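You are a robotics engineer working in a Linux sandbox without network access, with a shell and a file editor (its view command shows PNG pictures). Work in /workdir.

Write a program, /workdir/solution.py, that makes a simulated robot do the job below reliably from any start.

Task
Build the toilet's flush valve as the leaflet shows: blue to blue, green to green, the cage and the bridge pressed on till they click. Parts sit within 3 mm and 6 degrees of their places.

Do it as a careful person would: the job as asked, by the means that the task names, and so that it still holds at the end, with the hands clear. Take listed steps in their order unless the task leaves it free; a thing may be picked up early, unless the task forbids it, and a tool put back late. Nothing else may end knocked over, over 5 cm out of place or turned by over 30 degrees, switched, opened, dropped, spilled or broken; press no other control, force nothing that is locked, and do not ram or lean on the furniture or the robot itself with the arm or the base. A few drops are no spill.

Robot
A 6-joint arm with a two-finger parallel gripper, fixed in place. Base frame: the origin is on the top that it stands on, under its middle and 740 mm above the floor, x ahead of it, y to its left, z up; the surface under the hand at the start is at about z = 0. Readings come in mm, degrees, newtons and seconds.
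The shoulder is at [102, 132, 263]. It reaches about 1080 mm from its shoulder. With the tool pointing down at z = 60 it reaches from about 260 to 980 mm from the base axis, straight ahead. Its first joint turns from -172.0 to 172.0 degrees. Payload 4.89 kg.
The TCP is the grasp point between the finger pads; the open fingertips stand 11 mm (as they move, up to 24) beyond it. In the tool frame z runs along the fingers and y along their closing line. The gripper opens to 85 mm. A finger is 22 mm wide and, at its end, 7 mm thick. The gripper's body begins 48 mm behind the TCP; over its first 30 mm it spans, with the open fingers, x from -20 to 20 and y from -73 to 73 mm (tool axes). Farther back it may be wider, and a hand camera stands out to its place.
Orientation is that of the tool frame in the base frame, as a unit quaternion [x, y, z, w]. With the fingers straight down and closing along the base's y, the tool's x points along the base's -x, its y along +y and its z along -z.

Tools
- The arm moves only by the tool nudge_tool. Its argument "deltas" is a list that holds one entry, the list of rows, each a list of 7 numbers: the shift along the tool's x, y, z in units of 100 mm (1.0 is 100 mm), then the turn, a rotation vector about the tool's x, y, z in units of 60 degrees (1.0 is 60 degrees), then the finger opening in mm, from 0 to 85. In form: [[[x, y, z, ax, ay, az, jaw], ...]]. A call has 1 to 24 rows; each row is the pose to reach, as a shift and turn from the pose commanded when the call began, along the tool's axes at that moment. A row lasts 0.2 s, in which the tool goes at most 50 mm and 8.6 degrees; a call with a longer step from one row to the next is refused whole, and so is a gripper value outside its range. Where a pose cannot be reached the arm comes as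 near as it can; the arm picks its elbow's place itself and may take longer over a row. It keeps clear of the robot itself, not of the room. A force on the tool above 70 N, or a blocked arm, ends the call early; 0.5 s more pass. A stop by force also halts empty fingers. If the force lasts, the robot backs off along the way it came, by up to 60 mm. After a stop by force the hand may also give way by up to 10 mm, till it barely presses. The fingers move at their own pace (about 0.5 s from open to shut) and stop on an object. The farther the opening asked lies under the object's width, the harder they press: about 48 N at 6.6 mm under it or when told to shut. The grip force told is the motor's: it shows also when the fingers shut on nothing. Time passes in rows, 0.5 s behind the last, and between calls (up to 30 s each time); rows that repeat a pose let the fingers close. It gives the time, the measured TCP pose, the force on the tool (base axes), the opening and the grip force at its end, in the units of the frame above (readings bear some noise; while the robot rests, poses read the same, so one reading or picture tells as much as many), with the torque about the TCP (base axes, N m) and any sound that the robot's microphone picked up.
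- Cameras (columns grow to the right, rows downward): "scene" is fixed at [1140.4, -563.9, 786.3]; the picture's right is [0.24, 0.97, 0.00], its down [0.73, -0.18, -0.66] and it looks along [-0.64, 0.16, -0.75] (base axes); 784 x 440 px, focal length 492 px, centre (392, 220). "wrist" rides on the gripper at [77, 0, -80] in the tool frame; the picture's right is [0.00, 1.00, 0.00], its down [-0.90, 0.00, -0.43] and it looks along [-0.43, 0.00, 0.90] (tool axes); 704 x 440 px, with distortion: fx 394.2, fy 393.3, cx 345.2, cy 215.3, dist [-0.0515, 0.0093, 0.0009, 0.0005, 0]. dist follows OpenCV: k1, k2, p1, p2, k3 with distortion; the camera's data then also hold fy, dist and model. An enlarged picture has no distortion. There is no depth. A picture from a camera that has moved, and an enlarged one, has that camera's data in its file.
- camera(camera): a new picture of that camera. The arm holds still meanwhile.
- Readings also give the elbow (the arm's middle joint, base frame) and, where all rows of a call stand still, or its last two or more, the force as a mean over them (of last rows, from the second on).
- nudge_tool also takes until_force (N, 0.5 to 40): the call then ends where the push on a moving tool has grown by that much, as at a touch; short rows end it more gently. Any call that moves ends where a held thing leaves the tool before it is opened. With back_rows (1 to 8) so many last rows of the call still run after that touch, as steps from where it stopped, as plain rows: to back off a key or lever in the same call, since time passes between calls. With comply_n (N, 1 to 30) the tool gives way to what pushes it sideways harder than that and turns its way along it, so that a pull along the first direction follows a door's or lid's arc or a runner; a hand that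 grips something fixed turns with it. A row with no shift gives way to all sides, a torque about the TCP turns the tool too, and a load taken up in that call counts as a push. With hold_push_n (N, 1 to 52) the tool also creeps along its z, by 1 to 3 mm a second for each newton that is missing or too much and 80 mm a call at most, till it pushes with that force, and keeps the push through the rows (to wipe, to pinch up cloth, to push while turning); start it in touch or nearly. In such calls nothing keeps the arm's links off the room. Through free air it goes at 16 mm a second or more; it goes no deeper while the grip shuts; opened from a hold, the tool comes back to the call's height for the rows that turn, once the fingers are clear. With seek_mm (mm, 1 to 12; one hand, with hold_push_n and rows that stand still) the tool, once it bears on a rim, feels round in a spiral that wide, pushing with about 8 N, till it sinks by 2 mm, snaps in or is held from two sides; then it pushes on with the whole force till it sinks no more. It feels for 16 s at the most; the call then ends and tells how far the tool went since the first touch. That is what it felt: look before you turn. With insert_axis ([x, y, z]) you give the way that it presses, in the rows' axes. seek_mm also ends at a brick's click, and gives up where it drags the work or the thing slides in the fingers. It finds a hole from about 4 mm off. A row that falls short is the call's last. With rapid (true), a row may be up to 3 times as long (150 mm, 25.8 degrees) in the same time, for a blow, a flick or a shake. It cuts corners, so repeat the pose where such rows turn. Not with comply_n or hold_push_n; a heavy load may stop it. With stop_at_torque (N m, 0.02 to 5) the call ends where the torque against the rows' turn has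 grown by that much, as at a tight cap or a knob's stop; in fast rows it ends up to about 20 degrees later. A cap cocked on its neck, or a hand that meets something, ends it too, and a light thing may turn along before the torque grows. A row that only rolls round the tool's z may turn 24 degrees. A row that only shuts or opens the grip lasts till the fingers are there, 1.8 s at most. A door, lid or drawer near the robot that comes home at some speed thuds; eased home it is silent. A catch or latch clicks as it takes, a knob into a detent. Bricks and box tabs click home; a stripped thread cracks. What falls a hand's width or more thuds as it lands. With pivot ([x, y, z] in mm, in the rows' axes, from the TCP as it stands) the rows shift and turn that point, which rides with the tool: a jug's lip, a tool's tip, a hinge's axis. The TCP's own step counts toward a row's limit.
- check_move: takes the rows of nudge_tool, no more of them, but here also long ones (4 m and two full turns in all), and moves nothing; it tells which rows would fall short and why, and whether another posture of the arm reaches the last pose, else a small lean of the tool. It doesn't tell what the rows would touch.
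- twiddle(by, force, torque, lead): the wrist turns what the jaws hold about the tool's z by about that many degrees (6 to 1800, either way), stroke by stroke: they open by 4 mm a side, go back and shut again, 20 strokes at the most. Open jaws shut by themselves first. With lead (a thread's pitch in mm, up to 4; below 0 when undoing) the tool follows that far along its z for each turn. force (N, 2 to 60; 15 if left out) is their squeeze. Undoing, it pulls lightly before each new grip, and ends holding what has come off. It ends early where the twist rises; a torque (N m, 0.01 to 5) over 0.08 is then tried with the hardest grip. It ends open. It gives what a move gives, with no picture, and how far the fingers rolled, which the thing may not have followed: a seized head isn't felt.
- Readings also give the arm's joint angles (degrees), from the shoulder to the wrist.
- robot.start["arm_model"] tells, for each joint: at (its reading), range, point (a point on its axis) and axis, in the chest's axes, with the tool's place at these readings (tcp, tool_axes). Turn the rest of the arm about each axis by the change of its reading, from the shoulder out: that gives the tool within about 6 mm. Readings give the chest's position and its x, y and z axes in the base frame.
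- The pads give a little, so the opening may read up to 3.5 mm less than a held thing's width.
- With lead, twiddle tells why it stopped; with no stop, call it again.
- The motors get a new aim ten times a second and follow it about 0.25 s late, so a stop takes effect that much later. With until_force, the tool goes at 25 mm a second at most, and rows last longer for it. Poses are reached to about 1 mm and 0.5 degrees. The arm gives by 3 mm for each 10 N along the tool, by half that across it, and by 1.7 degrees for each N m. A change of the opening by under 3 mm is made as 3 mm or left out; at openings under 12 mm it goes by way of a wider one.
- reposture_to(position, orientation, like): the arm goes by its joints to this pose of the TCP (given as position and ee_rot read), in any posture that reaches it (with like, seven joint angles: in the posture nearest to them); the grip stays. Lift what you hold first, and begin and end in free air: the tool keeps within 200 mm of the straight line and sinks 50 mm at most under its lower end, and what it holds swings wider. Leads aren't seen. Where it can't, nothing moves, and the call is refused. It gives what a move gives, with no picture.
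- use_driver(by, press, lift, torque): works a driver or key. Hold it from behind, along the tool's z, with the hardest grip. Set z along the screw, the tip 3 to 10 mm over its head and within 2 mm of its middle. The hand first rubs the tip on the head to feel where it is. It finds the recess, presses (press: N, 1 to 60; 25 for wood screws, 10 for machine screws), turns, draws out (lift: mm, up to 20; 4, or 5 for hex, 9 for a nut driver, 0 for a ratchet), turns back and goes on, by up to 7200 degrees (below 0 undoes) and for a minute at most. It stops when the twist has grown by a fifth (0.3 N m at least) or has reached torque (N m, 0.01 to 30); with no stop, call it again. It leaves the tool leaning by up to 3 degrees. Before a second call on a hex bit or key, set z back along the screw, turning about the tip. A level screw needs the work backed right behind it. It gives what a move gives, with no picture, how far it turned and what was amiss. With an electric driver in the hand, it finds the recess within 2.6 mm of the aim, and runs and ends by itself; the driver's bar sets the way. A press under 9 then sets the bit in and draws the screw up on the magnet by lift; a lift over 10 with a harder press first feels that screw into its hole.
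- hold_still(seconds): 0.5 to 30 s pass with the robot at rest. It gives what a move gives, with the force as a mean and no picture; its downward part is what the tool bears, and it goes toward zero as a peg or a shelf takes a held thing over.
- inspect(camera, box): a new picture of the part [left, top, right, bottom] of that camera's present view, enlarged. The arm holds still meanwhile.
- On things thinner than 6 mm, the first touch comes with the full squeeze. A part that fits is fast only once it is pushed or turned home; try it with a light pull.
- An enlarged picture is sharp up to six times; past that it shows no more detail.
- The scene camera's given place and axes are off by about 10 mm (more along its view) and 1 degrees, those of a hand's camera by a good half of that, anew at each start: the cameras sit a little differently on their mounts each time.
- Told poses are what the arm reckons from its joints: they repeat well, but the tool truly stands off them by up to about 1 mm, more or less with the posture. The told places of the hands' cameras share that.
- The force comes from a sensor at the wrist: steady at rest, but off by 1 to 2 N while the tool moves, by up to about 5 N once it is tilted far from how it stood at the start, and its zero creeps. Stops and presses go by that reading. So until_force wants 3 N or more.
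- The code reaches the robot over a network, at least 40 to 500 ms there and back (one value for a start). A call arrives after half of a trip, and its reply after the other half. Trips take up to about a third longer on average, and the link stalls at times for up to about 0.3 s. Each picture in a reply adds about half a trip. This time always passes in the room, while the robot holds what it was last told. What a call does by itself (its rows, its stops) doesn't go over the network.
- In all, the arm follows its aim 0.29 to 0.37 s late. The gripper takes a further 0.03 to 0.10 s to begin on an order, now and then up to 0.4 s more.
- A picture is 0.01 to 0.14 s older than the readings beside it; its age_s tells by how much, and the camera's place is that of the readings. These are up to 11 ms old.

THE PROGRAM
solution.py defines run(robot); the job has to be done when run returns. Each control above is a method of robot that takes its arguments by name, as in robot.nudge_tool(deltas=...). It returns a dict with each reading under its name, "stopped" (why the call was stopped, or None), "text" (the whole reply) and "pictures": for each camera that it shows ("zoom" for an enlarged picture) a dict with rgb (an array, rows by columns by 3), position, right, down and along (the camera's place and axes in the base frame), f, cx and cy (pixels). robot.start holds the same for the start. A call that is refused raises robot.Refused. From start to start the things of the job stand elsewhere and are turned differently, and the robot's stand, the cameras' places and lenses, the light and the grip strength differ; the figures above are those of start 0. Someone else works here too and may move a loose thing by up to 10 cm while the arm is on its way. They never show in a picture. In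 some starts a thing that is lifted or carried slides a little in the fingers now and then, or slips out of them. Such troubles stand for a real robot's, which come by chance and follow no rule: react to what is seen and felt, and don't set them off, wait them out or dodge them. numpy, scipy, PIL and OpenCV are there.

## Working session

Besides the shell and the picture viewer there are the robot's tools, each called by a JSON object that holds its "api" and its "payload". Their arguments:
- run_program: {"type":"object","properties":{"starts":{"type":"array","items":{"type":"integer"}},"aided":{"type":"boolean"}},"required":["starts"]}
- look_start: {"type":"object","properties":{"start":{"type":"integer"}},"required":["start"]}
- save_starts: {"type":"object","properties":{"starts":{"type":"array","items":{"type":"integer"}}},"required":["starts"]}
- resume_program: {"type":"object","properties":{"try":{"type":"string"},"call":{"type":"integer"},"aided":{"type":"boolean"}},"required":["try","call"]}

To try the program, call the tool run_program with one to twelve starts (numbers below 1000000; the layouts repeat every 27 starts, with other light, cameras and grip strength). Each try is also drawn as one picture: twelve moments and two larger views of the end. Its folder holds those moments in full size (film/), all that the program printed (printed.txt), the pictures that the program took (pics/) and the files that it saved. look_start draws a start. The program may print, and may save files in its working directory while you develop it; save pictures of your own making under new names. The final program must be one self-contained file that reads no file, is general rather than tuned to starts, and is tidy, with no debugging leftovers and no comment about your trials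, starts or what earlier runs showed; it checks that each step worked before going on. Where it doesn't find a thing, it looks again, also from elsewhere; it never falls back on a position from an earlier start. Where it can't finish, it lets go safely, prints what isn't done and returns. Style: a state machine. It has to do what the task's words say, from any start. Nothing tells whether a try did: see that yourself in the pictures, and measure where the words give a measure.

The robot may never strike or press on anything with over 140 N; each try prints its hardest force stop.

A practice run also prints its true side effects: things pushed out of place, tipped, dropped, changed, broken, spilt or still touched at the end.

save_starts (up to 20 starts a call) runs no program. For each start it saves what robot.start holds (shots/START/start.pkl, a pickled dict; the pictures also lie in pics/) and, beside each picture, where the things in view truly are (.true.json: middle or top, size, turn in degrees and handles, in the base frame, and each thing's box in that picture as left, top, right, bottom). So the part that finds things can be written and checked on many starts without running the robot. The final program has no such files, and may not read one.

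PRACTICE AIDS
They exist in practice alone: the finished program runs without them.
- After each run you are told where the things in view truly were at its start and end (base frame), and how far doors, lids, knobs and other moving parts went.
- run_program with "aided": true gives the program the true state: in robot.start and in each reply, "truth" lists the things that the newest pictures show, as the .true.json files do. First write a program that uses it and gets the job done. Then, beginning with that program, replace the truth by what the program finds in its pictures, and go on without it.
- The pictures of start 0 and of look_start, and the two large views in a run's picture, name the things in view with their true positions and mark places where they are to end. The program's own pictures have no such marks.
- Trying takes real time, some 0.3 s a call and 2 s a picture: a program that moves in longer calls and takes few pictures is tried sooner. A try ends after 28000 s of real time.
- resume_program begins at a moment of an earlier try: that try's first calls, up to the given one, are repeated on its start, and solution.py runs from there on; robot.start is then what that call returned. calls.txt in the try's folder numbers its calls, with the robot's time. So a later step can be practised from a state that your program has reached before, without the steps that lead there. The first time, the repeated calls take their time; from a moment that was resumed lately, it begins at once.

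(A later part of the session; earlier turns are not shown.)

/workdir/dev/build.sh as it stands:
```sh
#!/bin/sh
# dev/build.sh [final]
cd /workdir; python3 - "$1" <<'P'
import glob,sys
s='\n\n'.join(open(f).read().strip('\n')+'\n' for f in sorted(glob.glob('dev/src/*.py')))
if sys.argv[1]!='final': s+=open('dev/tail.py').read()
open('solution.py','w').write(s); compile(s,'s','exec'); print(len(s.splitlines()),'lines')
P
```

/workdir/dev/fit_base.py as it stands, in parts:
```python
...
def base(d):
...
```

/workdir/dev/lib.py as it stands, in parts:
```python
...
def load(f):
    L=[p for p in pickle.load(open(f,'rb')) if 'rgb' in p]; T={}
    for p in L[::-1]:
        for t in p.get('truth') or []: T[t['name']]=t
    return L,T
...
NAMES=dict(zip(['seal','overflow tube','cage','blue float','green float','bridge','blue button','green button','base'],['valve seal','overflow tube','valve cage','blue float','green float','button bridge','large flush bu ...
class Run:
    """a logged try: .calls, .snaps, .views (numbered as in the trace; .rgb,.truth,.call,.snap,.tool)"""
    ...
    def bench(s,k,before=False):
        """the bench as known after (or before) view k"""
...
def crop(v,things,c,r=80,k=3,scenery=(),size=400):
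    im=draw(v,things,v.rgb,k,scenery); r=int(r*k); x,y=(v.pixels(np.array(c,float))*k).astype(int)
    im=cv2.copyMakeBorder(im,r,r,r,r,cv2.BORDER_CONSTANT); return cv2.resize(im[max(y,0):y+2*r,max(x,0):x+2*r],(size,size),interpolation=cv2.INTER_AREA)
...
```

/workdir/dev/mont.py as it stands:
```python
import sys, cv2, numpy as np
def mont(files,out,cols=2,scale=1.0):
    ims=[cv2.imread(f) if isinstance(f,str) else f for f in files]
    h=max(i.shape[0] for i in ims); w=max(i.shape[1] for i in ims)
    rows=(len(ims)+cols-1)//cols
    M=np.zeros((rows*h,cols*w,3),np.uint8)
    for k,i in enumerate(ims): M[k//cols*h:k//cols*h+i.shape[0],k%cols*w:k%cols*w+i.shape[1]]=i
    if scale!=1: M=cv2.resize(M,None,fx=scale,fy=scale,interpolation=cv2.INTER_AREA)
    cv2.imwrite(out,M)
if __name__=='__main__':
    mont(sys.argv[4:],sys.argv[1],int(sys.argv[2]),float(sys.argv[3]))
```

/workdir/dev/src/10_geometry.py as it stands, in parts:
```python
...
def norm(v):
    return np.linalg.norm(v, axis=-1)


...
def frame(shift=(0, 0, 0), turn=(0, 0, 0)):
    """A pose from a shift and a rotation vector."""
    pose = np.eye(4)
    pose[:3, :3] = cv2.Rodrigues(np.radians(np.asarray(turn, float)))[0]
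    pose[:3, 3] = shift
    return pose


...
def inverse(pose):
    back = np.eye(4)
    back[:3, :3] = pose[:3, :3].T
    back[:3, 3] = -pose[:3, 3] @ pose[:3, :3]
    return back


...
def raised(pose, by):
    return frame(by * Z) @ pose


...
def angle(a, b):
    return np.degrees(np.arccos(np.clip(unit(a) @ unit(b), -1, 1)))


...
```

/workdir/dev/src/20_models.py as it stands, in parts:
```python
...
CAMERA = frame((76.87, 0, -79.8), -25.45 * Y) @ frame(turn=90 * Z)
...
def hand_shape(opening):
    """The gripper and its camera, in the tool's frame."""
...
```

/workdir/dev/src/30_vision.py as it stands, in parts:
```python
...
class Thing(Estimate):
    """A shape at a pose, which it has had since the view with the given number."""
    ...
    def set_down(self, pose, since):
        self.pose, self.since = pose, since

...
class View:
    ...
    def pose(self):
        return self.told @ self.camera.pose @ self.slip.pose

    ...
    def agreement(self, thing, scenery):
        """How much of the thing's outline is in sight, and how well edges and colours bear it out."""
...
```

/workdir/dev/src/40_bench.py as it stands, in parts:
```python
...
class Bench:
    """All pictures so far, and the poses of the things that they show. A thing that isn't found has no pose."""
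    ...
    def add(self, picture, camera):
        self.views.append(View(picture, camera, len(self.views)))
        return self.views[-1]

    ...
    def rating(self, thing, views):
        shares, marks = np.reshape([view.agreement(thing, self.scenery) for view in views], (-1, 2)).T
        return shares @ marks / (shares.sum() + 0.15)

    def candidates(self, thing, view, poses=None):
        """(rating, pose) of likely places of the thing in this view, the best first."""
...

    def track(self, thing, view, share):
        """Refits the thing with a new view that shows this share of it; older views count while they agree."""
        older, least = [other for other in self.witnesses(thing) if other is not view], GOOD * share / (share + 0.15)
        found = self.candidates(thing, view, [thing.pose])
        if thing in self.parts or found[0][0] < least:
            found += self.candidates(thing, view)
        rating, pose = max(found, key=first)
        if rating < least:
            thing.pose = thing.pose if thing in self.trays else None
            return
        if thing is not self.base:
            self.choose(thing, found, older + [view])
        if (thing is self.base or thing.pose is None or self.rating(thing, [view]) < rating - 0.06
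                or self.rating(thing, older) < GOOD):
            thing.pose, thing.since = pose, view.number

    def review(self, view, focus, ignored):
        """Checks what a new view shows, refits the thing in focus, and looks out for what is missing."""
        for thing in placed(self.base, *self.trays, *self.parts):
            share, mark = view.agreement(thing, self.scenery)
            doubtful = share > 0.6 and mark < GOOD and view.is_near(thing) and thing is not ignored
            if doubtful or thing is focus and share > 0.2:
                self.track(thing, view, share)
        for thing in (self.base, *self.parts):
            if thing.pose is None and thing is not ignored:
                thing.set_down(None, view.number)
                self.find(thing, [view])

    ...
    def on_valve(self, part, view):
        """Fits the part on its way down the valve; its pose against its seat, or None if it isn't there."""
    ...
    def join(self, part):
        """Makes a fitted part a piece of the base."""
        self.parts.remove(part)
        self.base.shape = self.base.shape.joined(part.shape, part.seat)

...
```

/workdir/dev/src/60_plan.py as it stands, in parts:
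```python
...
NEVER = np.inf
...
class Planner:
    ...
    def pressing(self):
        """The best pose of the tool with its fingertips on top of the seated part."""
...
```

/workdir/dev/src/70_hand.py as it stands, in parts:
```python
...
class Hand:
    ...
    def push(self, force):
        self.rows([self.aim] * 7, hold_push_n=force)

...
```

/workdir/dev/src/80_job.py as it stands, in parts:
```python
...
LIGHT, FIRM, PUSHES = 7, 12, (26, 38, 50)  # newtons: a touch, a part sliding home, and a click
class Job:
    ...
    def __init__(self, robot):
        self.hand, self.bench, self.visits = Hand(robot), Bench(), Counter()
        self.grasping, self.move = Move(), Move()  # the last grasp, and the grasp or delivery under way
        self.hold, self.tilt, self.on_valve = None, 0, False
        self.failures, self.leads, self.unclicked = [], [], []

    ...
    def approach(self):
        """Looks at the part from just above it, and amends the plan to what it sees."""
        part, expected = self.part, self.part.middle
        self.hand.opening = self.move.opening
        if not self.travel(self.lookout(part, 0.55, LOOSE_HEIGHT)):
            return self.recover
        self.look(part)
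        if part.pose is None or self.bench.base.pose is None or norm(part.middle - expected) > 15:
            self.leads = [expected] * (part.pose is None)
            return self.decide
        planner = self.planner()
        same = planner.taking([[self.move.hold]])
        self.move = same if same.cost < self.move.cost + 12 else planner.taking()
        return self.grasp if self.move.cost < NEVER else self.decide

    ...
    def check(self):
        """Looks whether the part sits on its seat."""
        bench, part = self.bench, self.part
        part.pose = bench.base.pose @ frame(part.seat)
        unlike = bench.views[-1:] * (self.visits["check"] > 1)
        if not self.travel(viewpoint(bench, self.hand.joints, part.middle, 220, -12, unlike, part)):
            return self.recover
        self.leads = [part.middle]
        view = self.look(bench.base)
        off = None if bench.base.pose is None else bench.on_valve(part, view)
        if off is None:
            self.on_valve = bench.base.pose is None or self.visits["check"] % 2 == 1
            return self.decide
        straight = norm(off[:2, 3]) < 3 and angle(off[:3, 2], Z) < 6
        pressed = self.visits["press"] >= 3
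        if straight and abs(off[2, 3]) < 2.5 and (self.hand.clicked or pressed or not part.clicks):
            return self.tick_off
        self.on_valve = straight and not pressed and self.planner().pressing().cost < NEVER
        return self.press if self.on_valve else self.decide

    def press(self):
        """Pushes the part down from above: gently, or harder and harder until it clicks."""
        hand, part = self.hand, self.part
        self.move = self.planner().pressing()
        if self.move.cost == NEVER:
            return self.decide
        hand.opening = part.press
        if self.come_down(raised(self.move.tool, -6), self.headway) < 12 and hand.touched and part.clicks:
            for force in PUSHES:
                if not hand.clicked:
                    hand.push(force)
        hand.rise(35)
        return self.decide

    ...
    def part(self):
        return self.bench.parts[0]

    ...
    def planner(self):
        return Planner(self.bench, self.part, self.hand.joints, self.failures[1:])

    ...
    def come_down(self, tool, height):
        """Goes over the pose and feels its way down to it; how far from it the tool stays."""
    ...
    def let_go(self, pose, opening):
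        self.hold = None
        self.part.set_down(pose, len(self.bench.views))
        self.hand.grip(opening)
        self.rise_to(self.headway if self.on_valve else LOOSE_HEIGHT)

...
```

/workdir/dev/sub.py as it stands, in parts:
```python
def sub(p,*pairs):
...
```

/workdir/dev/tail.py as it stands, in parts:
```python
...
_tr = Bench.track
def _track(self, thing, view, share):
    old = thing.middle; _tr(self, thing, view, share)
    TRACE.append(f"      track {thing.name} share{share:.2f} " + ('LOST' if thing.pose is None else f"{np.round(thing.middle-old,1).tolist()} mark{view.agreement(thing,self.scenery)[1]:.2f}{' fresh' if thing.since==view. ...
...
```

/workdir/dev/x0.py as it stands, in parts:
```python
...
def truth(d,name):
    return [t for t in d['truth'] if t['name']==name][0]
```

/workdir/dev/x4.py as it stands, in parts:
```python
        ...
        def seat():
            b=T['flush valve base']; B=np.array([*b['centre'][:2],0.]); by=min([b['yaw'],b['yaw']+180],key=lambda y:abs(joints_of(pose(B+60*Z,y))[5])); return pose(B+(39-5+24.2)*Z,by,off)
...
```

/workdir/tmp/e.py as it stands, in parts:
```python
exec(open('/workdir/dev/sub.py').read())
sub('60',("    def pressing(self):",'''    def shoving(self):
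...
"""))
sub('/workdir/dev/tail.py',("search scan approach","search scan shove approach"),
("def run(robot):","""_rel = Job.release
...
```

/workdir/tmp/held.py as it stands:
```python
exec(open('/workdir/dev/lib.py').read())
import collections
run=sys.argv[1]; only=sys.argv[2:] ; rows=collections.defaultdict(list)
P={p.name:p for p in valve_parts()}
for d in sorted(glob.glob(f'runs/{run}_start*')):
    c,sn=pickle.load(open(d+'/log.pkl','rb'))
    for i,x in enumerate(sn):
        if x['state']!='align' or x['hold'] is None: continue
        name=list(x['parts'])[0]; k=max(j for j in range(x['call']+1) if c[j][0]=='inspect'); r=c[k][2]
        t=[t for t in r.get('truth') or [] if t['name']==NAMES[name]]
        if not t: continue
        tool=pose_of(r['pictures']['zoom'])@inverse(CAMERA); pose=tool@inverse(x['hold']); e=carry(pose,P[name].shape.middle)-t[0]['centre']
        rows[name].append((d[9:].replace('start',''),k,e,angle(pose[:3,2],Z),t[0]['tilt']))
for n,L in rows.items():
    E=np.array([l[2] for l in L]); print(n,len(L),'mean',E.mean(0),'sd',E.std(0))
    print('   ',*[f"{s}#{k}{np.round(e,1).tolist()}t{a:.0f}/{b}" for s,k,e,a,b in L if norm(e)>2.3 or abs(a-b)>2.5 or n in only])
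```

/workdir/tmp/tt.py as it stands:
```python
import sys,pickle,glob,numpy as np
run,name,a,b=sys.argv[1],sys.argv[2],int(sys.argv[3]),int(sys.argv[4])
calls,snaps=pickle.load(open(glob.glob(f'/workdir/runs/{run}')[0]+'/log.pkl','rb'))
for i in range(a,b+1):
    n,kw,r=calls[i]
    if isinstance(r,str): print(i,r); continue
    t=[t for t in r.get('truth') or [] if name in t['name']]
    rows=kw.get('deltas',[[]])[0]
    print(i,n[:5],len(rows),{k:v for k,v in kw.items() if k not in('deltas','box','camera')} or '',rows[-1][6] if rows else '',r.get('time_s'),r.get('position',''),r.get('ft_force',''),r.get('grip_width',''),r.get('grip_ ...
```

```bash
cd /workdir; python3 tmp/tt.py 018_start5 "large" 131 147 | cut -c1-230 | sed 's/stopped in.*|/|/'; python3 tmp/held.py 016; python3 tmp/held.py 018; cat > tmp/v2.py <<'E'
exec(open('/workdir/dev/lib.py').read())
R=Run(sys.argv[1]); ims=[]
for k in map(int,sys.argv[2:]):
    v=R.views[k]; b=R.bench(k); x=v.snap; p=b.parts[0]; th=[b.base]
    if x['hold'] is not None: t=Thing(p.shape,v.tool@inverse(x['hold'])); th.append(t); c=t.middle
    elif p.pose is not None: th.append(p); c=p.middle
    else: c=b.base.middle
    ims.append(np.vstack([crop(v,th,c,110,4,th,500),crop(v,[],c,110,4,th,500)]))
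cv2.imwrite('tmp/o.png',np.hstack(ims))
E
python3 tmp/v2.py 018_start5 38 39 41
```

```text
131 inspe 0   None       | [303.0, -754.0, 22.0] y-91.0 t0
132 nudge 19 {'until_force': 7} 48.7 364.6 [303.5, -755.3, 51.7] [-0.4, 0.0, 0.4] 48.9 0.2   | [303.0, -754.0, 22.0] y-91.0 t0
133 nudge 3  21.7 366.2 [303.5, -755.4, 52.0] [-0.2, -0.1, 0.4] 26.8 19.2   | [303.0, -755.0, 22.0] y-91.0 t0
134 nudge 13  21.7 369.5 [303.2, -754.6, 152.8] [-0.1, 0.3, -0.2] 26.8 19.8   | [303.0, -755.0, 122.0] y-90.0 t0
135 nudge 13  21.7 372.9 [311.9, -565.9, 207.1] [0.1, 0.0, 0.1] 26.8 19.4   | [312.0, -566.0, 177.0] y-90.0 t0
136 inspe 0   None       | [312.0, -566.0, 177.0] y-90.0 t0
137 nudge 15 {'until_force': 12} 21.7 377.0 [311.9, -565.3, 173.9] [-1.2, 0.0, -0.1] 26.8 19.8 | [311.0, -566.0, 143.0] y-90.0 t1
138 nudge 5  21.7 378.6 [312.9, -564.8, 202.9] [-0.1, 0.2, -0.2] 26.8 19.9   | [312.0, -566.0, 172.0] y-90.0 t2
139 inspe 0   None       | [312.0, -566.0, 172.0] y-90.0 t2
140 nudge 14 {'until_force': 12} 21.7 382.5 [311.5, -564.6, 173.3] [-0.7, 0.4, -0.2] 26.8 19.7 | [311.0, -566.0, 143.0] y-90.0 t2
141 nudge 3 {'hold_push_n': 8, 'seek_mm': 4, 'insert_axis': [0.0300375844750821, -0.030473520392501806, 0.999084134632209]} 21.7 400.3 [310.8, -566.9, 164.5] [-0.1, 3.4, 9.8] 26.8 19.9   | [311.0, -568.0, 134.0] y-86.0 t1
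142 nudge 2 {'until_force': 12} 21.7 401.4 [310.8, -567.0, 164.4] [-0.7, 4.6, 12.4] 26.8 19.9   | [311.0, -568.0, 134.0] y-86.0 t1
143 inspe 0   None       | [311.0, -568.0, 134.0] y-86.0 t1
144 nudge 4  21.7 403.0 [311.6, -567.5, 204.7] [-0.2, 0.0, -0.2] 26.8 19.5   | [312.0, -569.0, 174.0] y-86.0 t1
145 nudge 4  21.7 404.7 [312.0, -564.8, 205.6] [0.0, -0.1, -0.1] 26.8 19.6   | [311.0, -566.0, 175.0] y-89.0 t1
146 inspe 0   None       | [311.0, -566.0, 175.0] y-89.0 t1
147 nudge 15 {'until_force': 12} 21.7 409.1 [313.0, -567.5, 165.1] [-1.1, 1.9, 8.3] 26.8 19.7   | [312.0, -569.0, 134.0] y-89.0 t2
seal 27 mean [ 0.05  0.36 -1.32] sd [1.16 0.95 1.57]
    10#23[-2.4, -1.6, -4.6]t2/3 10#38[1.6, 1.4, -2.5]t5/9 10#41[2.4, 0.7, -3.0]t2/5 4#22[2.1, 1.7, -5.4]t4/12 4#25[2.1, 2.9, -5.5]t3/8 4#37[1.2, 0.7, -1.4]t5/9
overflow tube 22 mean [ 0.08  0.09 -0.14] sd [0.52 0.52 0.46]
   
cage 25 mean [ 0.04  0.08 -0.85] sd [0.64 0.79 0.9 ]
    1#67[1.0, -0.5, -2.2]t1/1 3#56[-0.8, -0.8, -2.1]t0/1 4#70[-1.1, 2.5, -1.9]t2/2
blue float 11 mean [ 0.01  0.01 -0.24] sd [0.38 0.75 0.34]
   
green float 11 mean [ 0.1   0.02 -0.38] sd [0.62 0.66 0.54]
   
bridge 14 mean [ 0.08  0.07 -0.36] sd [0.6  0.42 0.41]
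   
blue button 14 mean [ 0.22  0.31 -0.43] sd [0.55 0.43 0.46]
    13#141[0.6, 0.5, -0.9]t96/93 13#145[0.8, 0.6, -1.0]t96/93 13#149[0.8, 0.6, -1.0]t96/93 6#134[0.7, 0.8, -0.9]t3/0
green button 9 mean [-0.25 -0.36 -0.82] sd [0.48 0.75 0.64]
   
seal 4 mean [ 0.33 -0.02 -0.58] sd [0.2  0.1  0.24]
   
overflow tube 4 mean [ 0.06 -0.21 -0.79] sd [0.2  0.07 0.24]
   
cage 5 mean [ 0.58  0.01 -1.52] sd [0.7  0.97 0.26]
    9#56[1.3, 1.0, -1.9]t0/0
blue float 2 mean [ 1.   -0.7  -1.01] sd [0.88 0.1  0.12]
    9#76[1.9, -0.8, -1.1]t0/0
green float 2 mean [ 0.9   0.08 -0.6 ] sd [0.   0.23 0.15]
   
bridge 2 mean [ 1.28  0.2  -0.56] sd [0.17 0.19 0.13]
   
blue button 5 mean [ 0.66  0.46 -1.08] sd [0.74 0.52 0.57]
   
green button 2 mean [ 1.26 -0.56 -1.6 ] sd [0.03 0.66 0.02]
    9#148[1.3, -1.2, -1.6]t1/1
```

View /workdir/tmp/o.png

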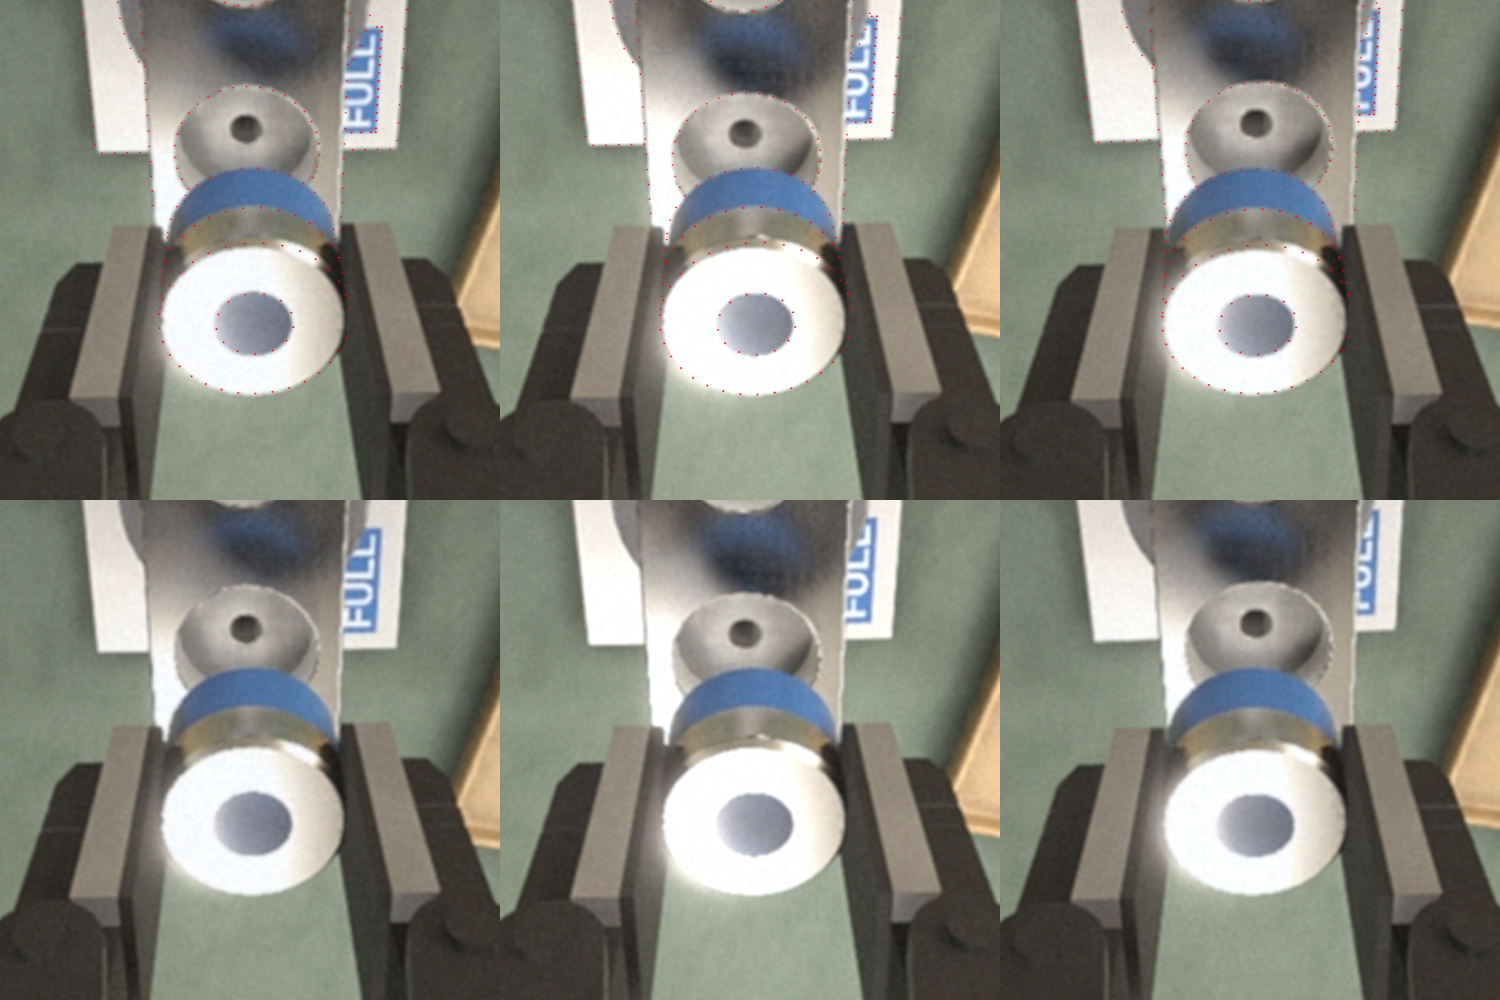

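```bash
cd /workdir; cat > tmp/chk.py <<'E'
exec(open('/workdir/dev/lib.py').read())
# dump light data for all check views
import collections
out=[]
for d in sys.argv[2:]:
    R=Run(d)
    for x in R.snaps:
        if x['state']!='check' or x['base'] is None: continue
        k=x['view']; v=R.views[k]; b=R.bench(k); name=list(x['parts'])[0]; t=v.truth.get(NAMES[name]); tb=v.truth[NAMES['base']]
        if not v.hand: continue
        out.append((d,k,name,v.pic,R.cam.pose,R.cam.tint,x['base'],round(R.calls[v.call-1][2]['grip_width']),t,tb,list(x['parts'])))
    del R
for o in out: o[3]['rgb']=cv2.imencode('.png',o[3]['rgb'])[1]
pickle.dump(out,open(sys.argv[1],'wb')); print(len(out))
E
python3 tmp/chk.py tmp/chk1.pkl $(for s in 0 1 2 3 4 6 8 10 11 13 16; do echo 016_start$s; done) 018_start5 018_start9
cat > tmp/chk2.py <<'E'
exec(open('/workdir/dev/lib.py').read())
import collections
rows=collections.defaultdict(list); lift=float(sys.argv[1]); only=sys.argv[2:]
B={}
for d,k,name,pic,cam,tint,base,w,t,tb,parts in pickle.load(open('tmp/chk1.pkl','rb')):
    if only and not any(o in name for o in only): continue
    if name not in B:
        b=Bench()
        for p in list(b.parts):
            if p.name not in parts: b.join(p)
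        p=b.parts[0]; p.seat=tuple(np.array(p.seat)-(0,0,lift)); B[name]=b
    b=B[name]; p=b.parts[0]; b.wrist_camera.pose,b.base.pose=cam,base; b.views=[]
    v=b.add(dict(pic,rgb=cv2.imdecode(pic['rgb'],1)),b.wrist_camera); v.hand=[Thing(hand_shape(w),v.told@inverse(CAMERA))]
    p.pose=base@frame(p.seat); off=b.on_valve(p,v); tz=t['centre'][2]-p.seat[2]-p.height/2
    rows[name].append((d[4:].replace('start',''),k,off,tz,t['tilt'],b.rating(p,[v]) if off is not None else 0))
for n,L in rows.items():
    ok=[l for l in L if l[2] is not None]; E=np.array([[norm(l[2][:2,3]),l[2][2,3]-l[3],angle(l[2][:3,2],Z),l[5]] for l in ok])
    print(n,len(L),'xy,dz,tilt,r mean',E.mean(0),'sd',E.std(0),'min r',E[:,3].min().round(2))
    print('   ',*[f"{s}#{k}"+(' none' if o is None else f"{np.round(o[:3,3],1).tolist()}t{angle(o[:3,2],Z):.0f}")+f"/z{tz:.0f}t{tt}" for s,k,o,tz,tt,r in L if o is None or abs(o[2,3]-tz)>1.8 or angle(o[:3,2],Z)>4 or norm(o[:2,3])>2])
E
python3 tmp/chk2.py 0
```

```text
110
seal 16 xy,dz,tilt,r mean [ 0.42 -1.25  2.32  0.71] sd [0.67 1.29 3.57 0.04] min r 0.55
    3#9[0.1, 0.1, -2.0]t2/z0t0 4#9[2.6, -0.9, 3.4]t13/z4t11 8#9[-0.2, 0.0, -1.6]t1/z0t0 10#9[1.0, 0.0, -0.4]t10/z4t10 10#14[-0.3, 0.8, 5.6]t2/z4t10 13#11[0.1, -0.1, -1.3]t1/z0t0
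overflow tube 13 xy,dz,tilt,r mean [0.4  0.39 0.3  0.59] sd [0.16 0.71 0.13 0.03] min r 0.54
   
cage 13 xy,dz,tilt,r mean [ 0.19 -1.64  0.56  0.62] sd [0.12 0.55 0.39 0.03] min r 0.57
    1#19[0.1, -0.2, -2.4]t1/z0t0 3#18[0.0, 0.0, -2.2]t1/z0t0 8#17[0.1, -0.1, -2.1]t1/z0t0 10#23[-0.1, 0.1, -1.9]t1/z0t0 11#17[-0.5, -0.0, -2.2]t1/z0t0 13#19[-0.3, 0.0, -2.2]t1/z0t0 16#24[0.0, -0.1, -1.9]t1/z0t0
blue float 13 xy,dz,tilt,r mean [ 0.25 -0.22  0.55  0.7 ] sd [0.14 0.52 0.21 0.02] min r 0.66
   
green float 13 xy,dz,tilt,r mean [ 0.27 -0.39  0.66  0.69] sd [0.15 0.51 0.31 0.03] min r 0.65
   
bridge 13 xy,dz,tilt,r mean [0.25 0.13 0.23 0.61] sd [0.15 0.28 0.12 0.04] min r 0.54
   
blue button 13 xy,dz,tilt,r mean [ 0.44 -1.18  1.28  0.58] sd [0.49 1.25 0.78 0.09] min r 0.35
    1#31[0.1, -0.0, -2.1]t2/z0t0 5#43[-1.3, 0.4, -3.6]t1/z0t0 5#44[0.3, -0.1, -1.7]t2/z0t0
green button 16 xy,dz,tilt,r mean [ 0.36 -0.33  2.1   0.57] sd [0.33 2.36 1.44 0.03] min r 0.52
    2#31[-0.1, -0.0, -3.0]t1/z0t0 3#33[1.1, 0.6, 1.0]t4/z0t0 4#38[-0.0, -0.1, 2.6]t2/z0t0 16#40[0.7, -0.3, -1.8]t1/z0t0 5#48[0.5, -0.3, 4.4]t5/z0t0 5#49[0.2, -0.1, -4.5]t3/z0t0 5#50[0.6, -0.4, 4.3]t5/z0t0 5#51[0.2, -0.1, -1.7]t1/z0t0
```

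```bash
cd /workdir; grep -h "LOST" runs/016_start*/trace.txt | sort | uniq -c; sed -n '10p;32p;122p' runs/018_start5/trace.txt | cut -c1-60; cat > tmp/v3.py <<'E'
exec(open('/workdir/dev/lib.py').read())
R=Run(sys.argv[1]); ims=[]
for a in sys.argv[2:]:
    k,name=a.split(':'); k=int(k); v=R.views[k]; b=R.bench(k,True); p=[p for p in b.parts if name in p.name][0]
    print(v.agreement(p,b.scenery),norm(p.middle-v.pose[:3,3]),p.middle,v.truth[NAMES[p.name]]['centre'],[round(r,2) for r,_ in b.candidates(p,v,[p.pose])])
    ims.append(np.vstack([crop(v,[p],p.middle,40,6,b.scenery,300),crop(v,[],p.middle,40,6,[],300)]))
cv2.imwrite('tmp/o.png',np.hstack(ims))
E
python3 tmp/v3.py 018_start5 $(sed -n '10p' runs/018_start5/trace.txt | awk '{print substr($3,2)}'):"green b" $(sed -n '32p' runs/018_start5/trace.txt | awk '{print substr($3,2)}'):"blue b" 32:"blue b"
```

```text
      1       track blue button share1.00 LOST
  70.3 #21 v7 align [seal] cpu2 at [337.0, -575.1, 73.1] w13
 104.2 #37 v12 align [overflow tube] cpu1 at [330.2, -561.1,
 325.0 #116 v32 align [bridge] cpu1 at [322.8, -563.1, 181.7
(np.float64(1.0), np.float64(0.35051520671837993)) 307.6101048676043 [ 340.63 -724.31   21.65] [340.0, -724.0, 22.0] [np.float64(0.34)]
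(np.float64(1.0), np.float64(0.3309920000628164)) 365.91299354773025 [ 303.37 -754.46   21.37] [303.0, -754.0, 22.0] [np.float64(0.33)]
(np.float64(1.0), np.float64(0.2622121265662081)) 336.01611793996176 [ 304.16 -754.42   20.74] [303.0, -754.0, 22.0] [np.float64(0.28)]
```

View /workdir/tmp/o.png

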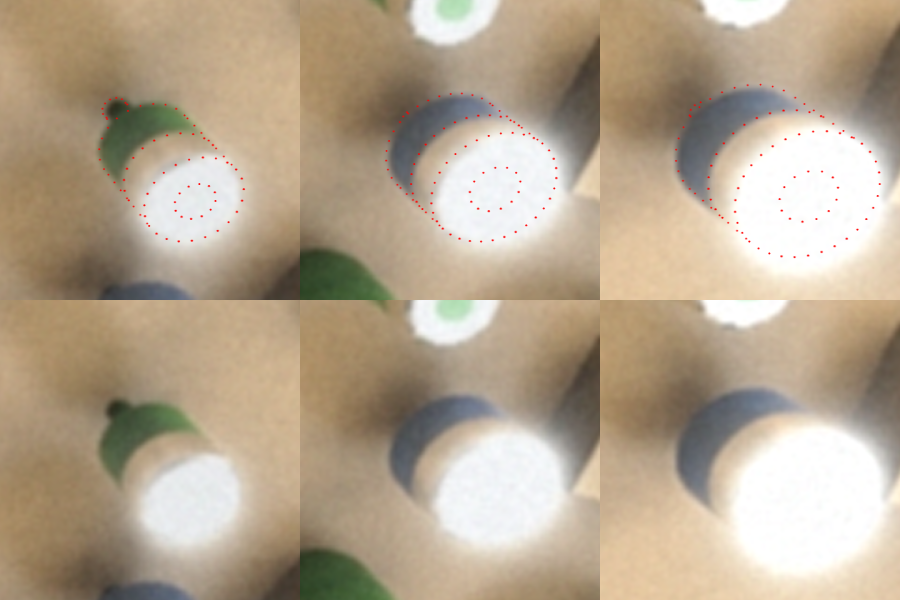

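```bash
cd /workdir; python3 - <<'E'
exec(open('/workdir/dev/sub.py').read())
sub('40',('''    def track(self, thing, view, share):
''','''    def track(self, thing, view, share, strict):
'''),('''            thing.pose = thing.pose if thing in self.trays else None
''','''            thing.pose = None if thing not in self.trays and (strict or rating < least / 2) else thing.pose
'''),("self.track(thing, view, share)\n","self.track(thing, view, share, thing in (focus, self.base))\n"))
sub('80',(('''        off = None if bench.base.pose is None else bench.on_valve(part, view)
''','''    def press(self):'''),'''        if bench.base.pose is None:
            return self.decide
        off, pressed = bench.on_valve(part, view), self.visits["press"] >= 3
        centred = off is not None and norm(off[:2, 3]) < 3
        straight = centred and angle(off[:3, 2], Z) < 6
        home = straight and off[2, 3] < 2.5 or self.felt_home and (centred or off is None)
        if home and (self.hand.clicked or pressed or not part.clicks):
            return self.tick_off
        self.unseen = self.unseen + 1 if off is None else 0
        if self.unseen == 1:
            return self.check
        worth_a_touch = straight or home or self.unseen == 2 or centred and not self.visits["press"]
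        self.on_valve = worth_a_touch and not pressed and self.planner().pressing().cost < NEVER
        return self.press if self.on_valve else self.decide

'''),
('''        if self.come_down(raised(self.move.tool, -6), self.headway) < 12 and hand.touched and part.clicks:
            for force in PUSHES:
                if not hand.clicked:
                    hand.push(force)
''','''        if self.come_down(raised(self.move.tool, -6), self.headway) < 12 and hand.touched and part.clicks:
            for force in PUSHES:
                if not hand.clicked:
                    hand.push(force)
        self.felt_home = (hand.touched or hand.clicked) and abs(self.way_left) < 2
'''),
('''        self.hold, self.tilt, self.on_valve = None, 0, False
''','''        self.hold, self.tilt = None, 0  # how the part is held, and how it lay before
        self.on_valve, self.felt_home, self.unseen = False, False, 0  # what is known of the part once it is let go
'''),
('''        self.hold = None
        self.part.set_down(pose''','''        self.hold, self.felt_home, self.unseen = None, False, 0
        self.part.set_down(pose'''),
('''            self.leads = [expected] * (part.pose is None)
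            return self.decide
''','''            if part.pose is None:
                self.leads = [expected]
                self.failures.append(self.move.tool)
            return self.decide
'''))
s=open('dev/tail.py').read().replace("def _track(self, thing, view, share):\n    old = thing.middle; _tr(self, thing, view, share)","def _track(self, thing, view, share, strict):\n    old = thing.middle; _tr(self, thing, view, share, strict)")
open('dev/tail.py','w').write(s)
E
cat dev/sub.py; grep -n "def check" -A26 dev/src/80_job.py; grep -h "press" -A2 runs/018_start9/trace.txt | cut -c1-150 | head -12; python3 tmp/tt.py 018_start9 "cage" 60 72 | cut -c1-200
```

```text
def sub(p,*pairs):
    p=p if '/' in p else __import__('glob').glob('/workdir/dev/src/'+p+'*')[0]
    s=open(p).read()
    for a,b in pairs:
        if isinstance(a,tuple):
            i=s.index(a[0]); j=s.index(a[1],i+1) if a[1] else len(s); s=s[:i]+b+s[j:]
        else:
            assert s.count(a)==1,(a,s.count(a)); s=s.replace(a,b)
    open(p,'w').write(s)
213:    def check(self):
214-        """Looks whether the part sits on its seat."""
215-        bench, part = self.bench, self.part
216-        part.pose = bench.base.pose @ frame(part.seat)
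217-        unlike = bench.views[-1:] * (self.visits["check"] > 1)
218-        if not self.travel(viewpoint(bench, self.hand.joints, part.middle, 220, -12, unlike, part)):
219-            return self.recover
220-        self.leads = [part.middle]
221-        view = self.look(bench.base)
222-        if bench.base.pose is None:
223-            return self.decide
224-        off, pressed = bench.on_valve(part, view), self.visits["press"] >= 3
225-        centred = off is not None and norm(off[:2, 3]) < 3
226-        straight = centred and angle(off[:3, 2], Z) < 6
227-        home = straight and off[2, 3] < 2.5 or self.felt_home and (centred or off is None)
228-        if home and (self.hand.clicked or pressed or not part.clicks):
229-            return self.tick_off
230-        self.unseen = self.unseen + 1 if off is None else 0
231-        if self.unseen == 1:
232-            return self.check
233-        worth_a_touch = straight or home or self.unseen == 2 or centred and not self.visits["press"]
234-        self.on_valve = worth_a_touch and not pressed and self.planner().pressing().cost < NEVER
235-        return self.press if self.on_valve else self.decide
236-
237-    def press(self):
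238-        """Pushes the part down from above: gently, or harder and harder until it clicks."""
239-        hand, part = self.hand, self.part
 208.7 #67 v19 press [cage] cpu0 at [335.8, -544.9, 145.3] w35.2
      #64 stopped in row 13: the force on the tool changed by as much as was asked; the commanded po | None F[-0.1, -0.8, 1.1]
      #66 None | snap F[-4.8, 7.2, 36.8]
--
 334.6 #113 v31 press [bridge] cpu0 at [334.4, -546.7, 188.0] w0.0
      #111 stopped in row 9: the force on the tool changed by as much as was asked; the commanded pos | None F[-0.1, -0.6, 0.8]
      #112 None | snap F[-1.7, 7.3, 25.9]
60 nudge 3  65.0 190.2 [328.1, -556.3, 77.3] [-0.4, -0.1, 0.2] 65.2 0.1   | [334.0, -546.0, 62.0] y-134.0 t0
61 nudge 7  65.0 192.4 [328.3, -556.0, 164.3] [-0.2, -0.1, -0.2] 65.2 0.1   | [334.0, -546.0, 62.0] y-134.0 t0
62 nudge 21  34.0 197.6 [335.5, -545.7, 187.2] [-0.6, -1.0, -1.1] 34.0 0.0   | [334.0, -546.0, 62.0] y-134.0 t0
63 nudge 5  34.0 199.5 [335.6, -545.4, 169.0] [0.0, 0.0, 0.3] 34.0 0.0   | [334.0, -546.0, 62.0] y-134.0 t0
64 nudge 13 {'until_force': 7} 34.0 202.9 [335.8, -545.6, 128.9] [-0.1, -0.8, 1.1] 34.0 0.1 stopped in row 13: the force on the tool  | [334.0, -546.0, 62.0] y-134.0 t0
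65 nudge 7 {'hold_push_n': 26} 34.0 205.1 [336.1, -546.5, 128.4] [-1.2, 3.2, 26.9] 34.8 4.6   | [335.0, -546.0, 62.0] y-134.0 t0
66 nudge 7 {'hold_push_n': 38} 34.0 207.4 [335.3, -546.6, 127.6] [-4.8, 7.2, 36.8] 33.6 7.5  snap | [335.0, -546.0, 61.0] y-134.0 t0
67 nudge 4  34.0 208.7 [335.8, -544.9, 145.3] [-1.0, 0.2, -0.4] 35.2 0.1 stopped in row 4: the held thing left th  | [334.0, -546.0, 61.0] y-134.0 t0
68 nudge 8  34.0 211.4 [323.8, -524.2, 184.4] [-0.8, -1.0, -0.7] 35.2 0.1   | [334.0, -546.0, 61.0] y-134.0 t0
69 inspe 0   None       | [334.0, -546.0, 61.0] y-134.0 t0
70 nudge 13  59.0 218.0 [361.6, -782.5, 123.8] [-0.8, -0.2, -0.4] 59.2 0.1   | [334.0, -546.0, 61.0] y-134.0 t0
71 inspe 0   None       | [334.0, -546.0, 61.0] y-134.0 t0
72 nudge 20 {'until_force': 7} 59.0 224.2 [362.6, -782.4, 39.9] [-0.2, -1.1, -0.7] 59.2 0.1   | [334.0, -546.0, 61.0] y-134.0 t0
```

```bash
cd /workdir; sh dev/build.sh; python3 -m pyflakes solution.py 2>&1 | head
```

```text
1919 lines
python3.13: No module named pyflakes
```

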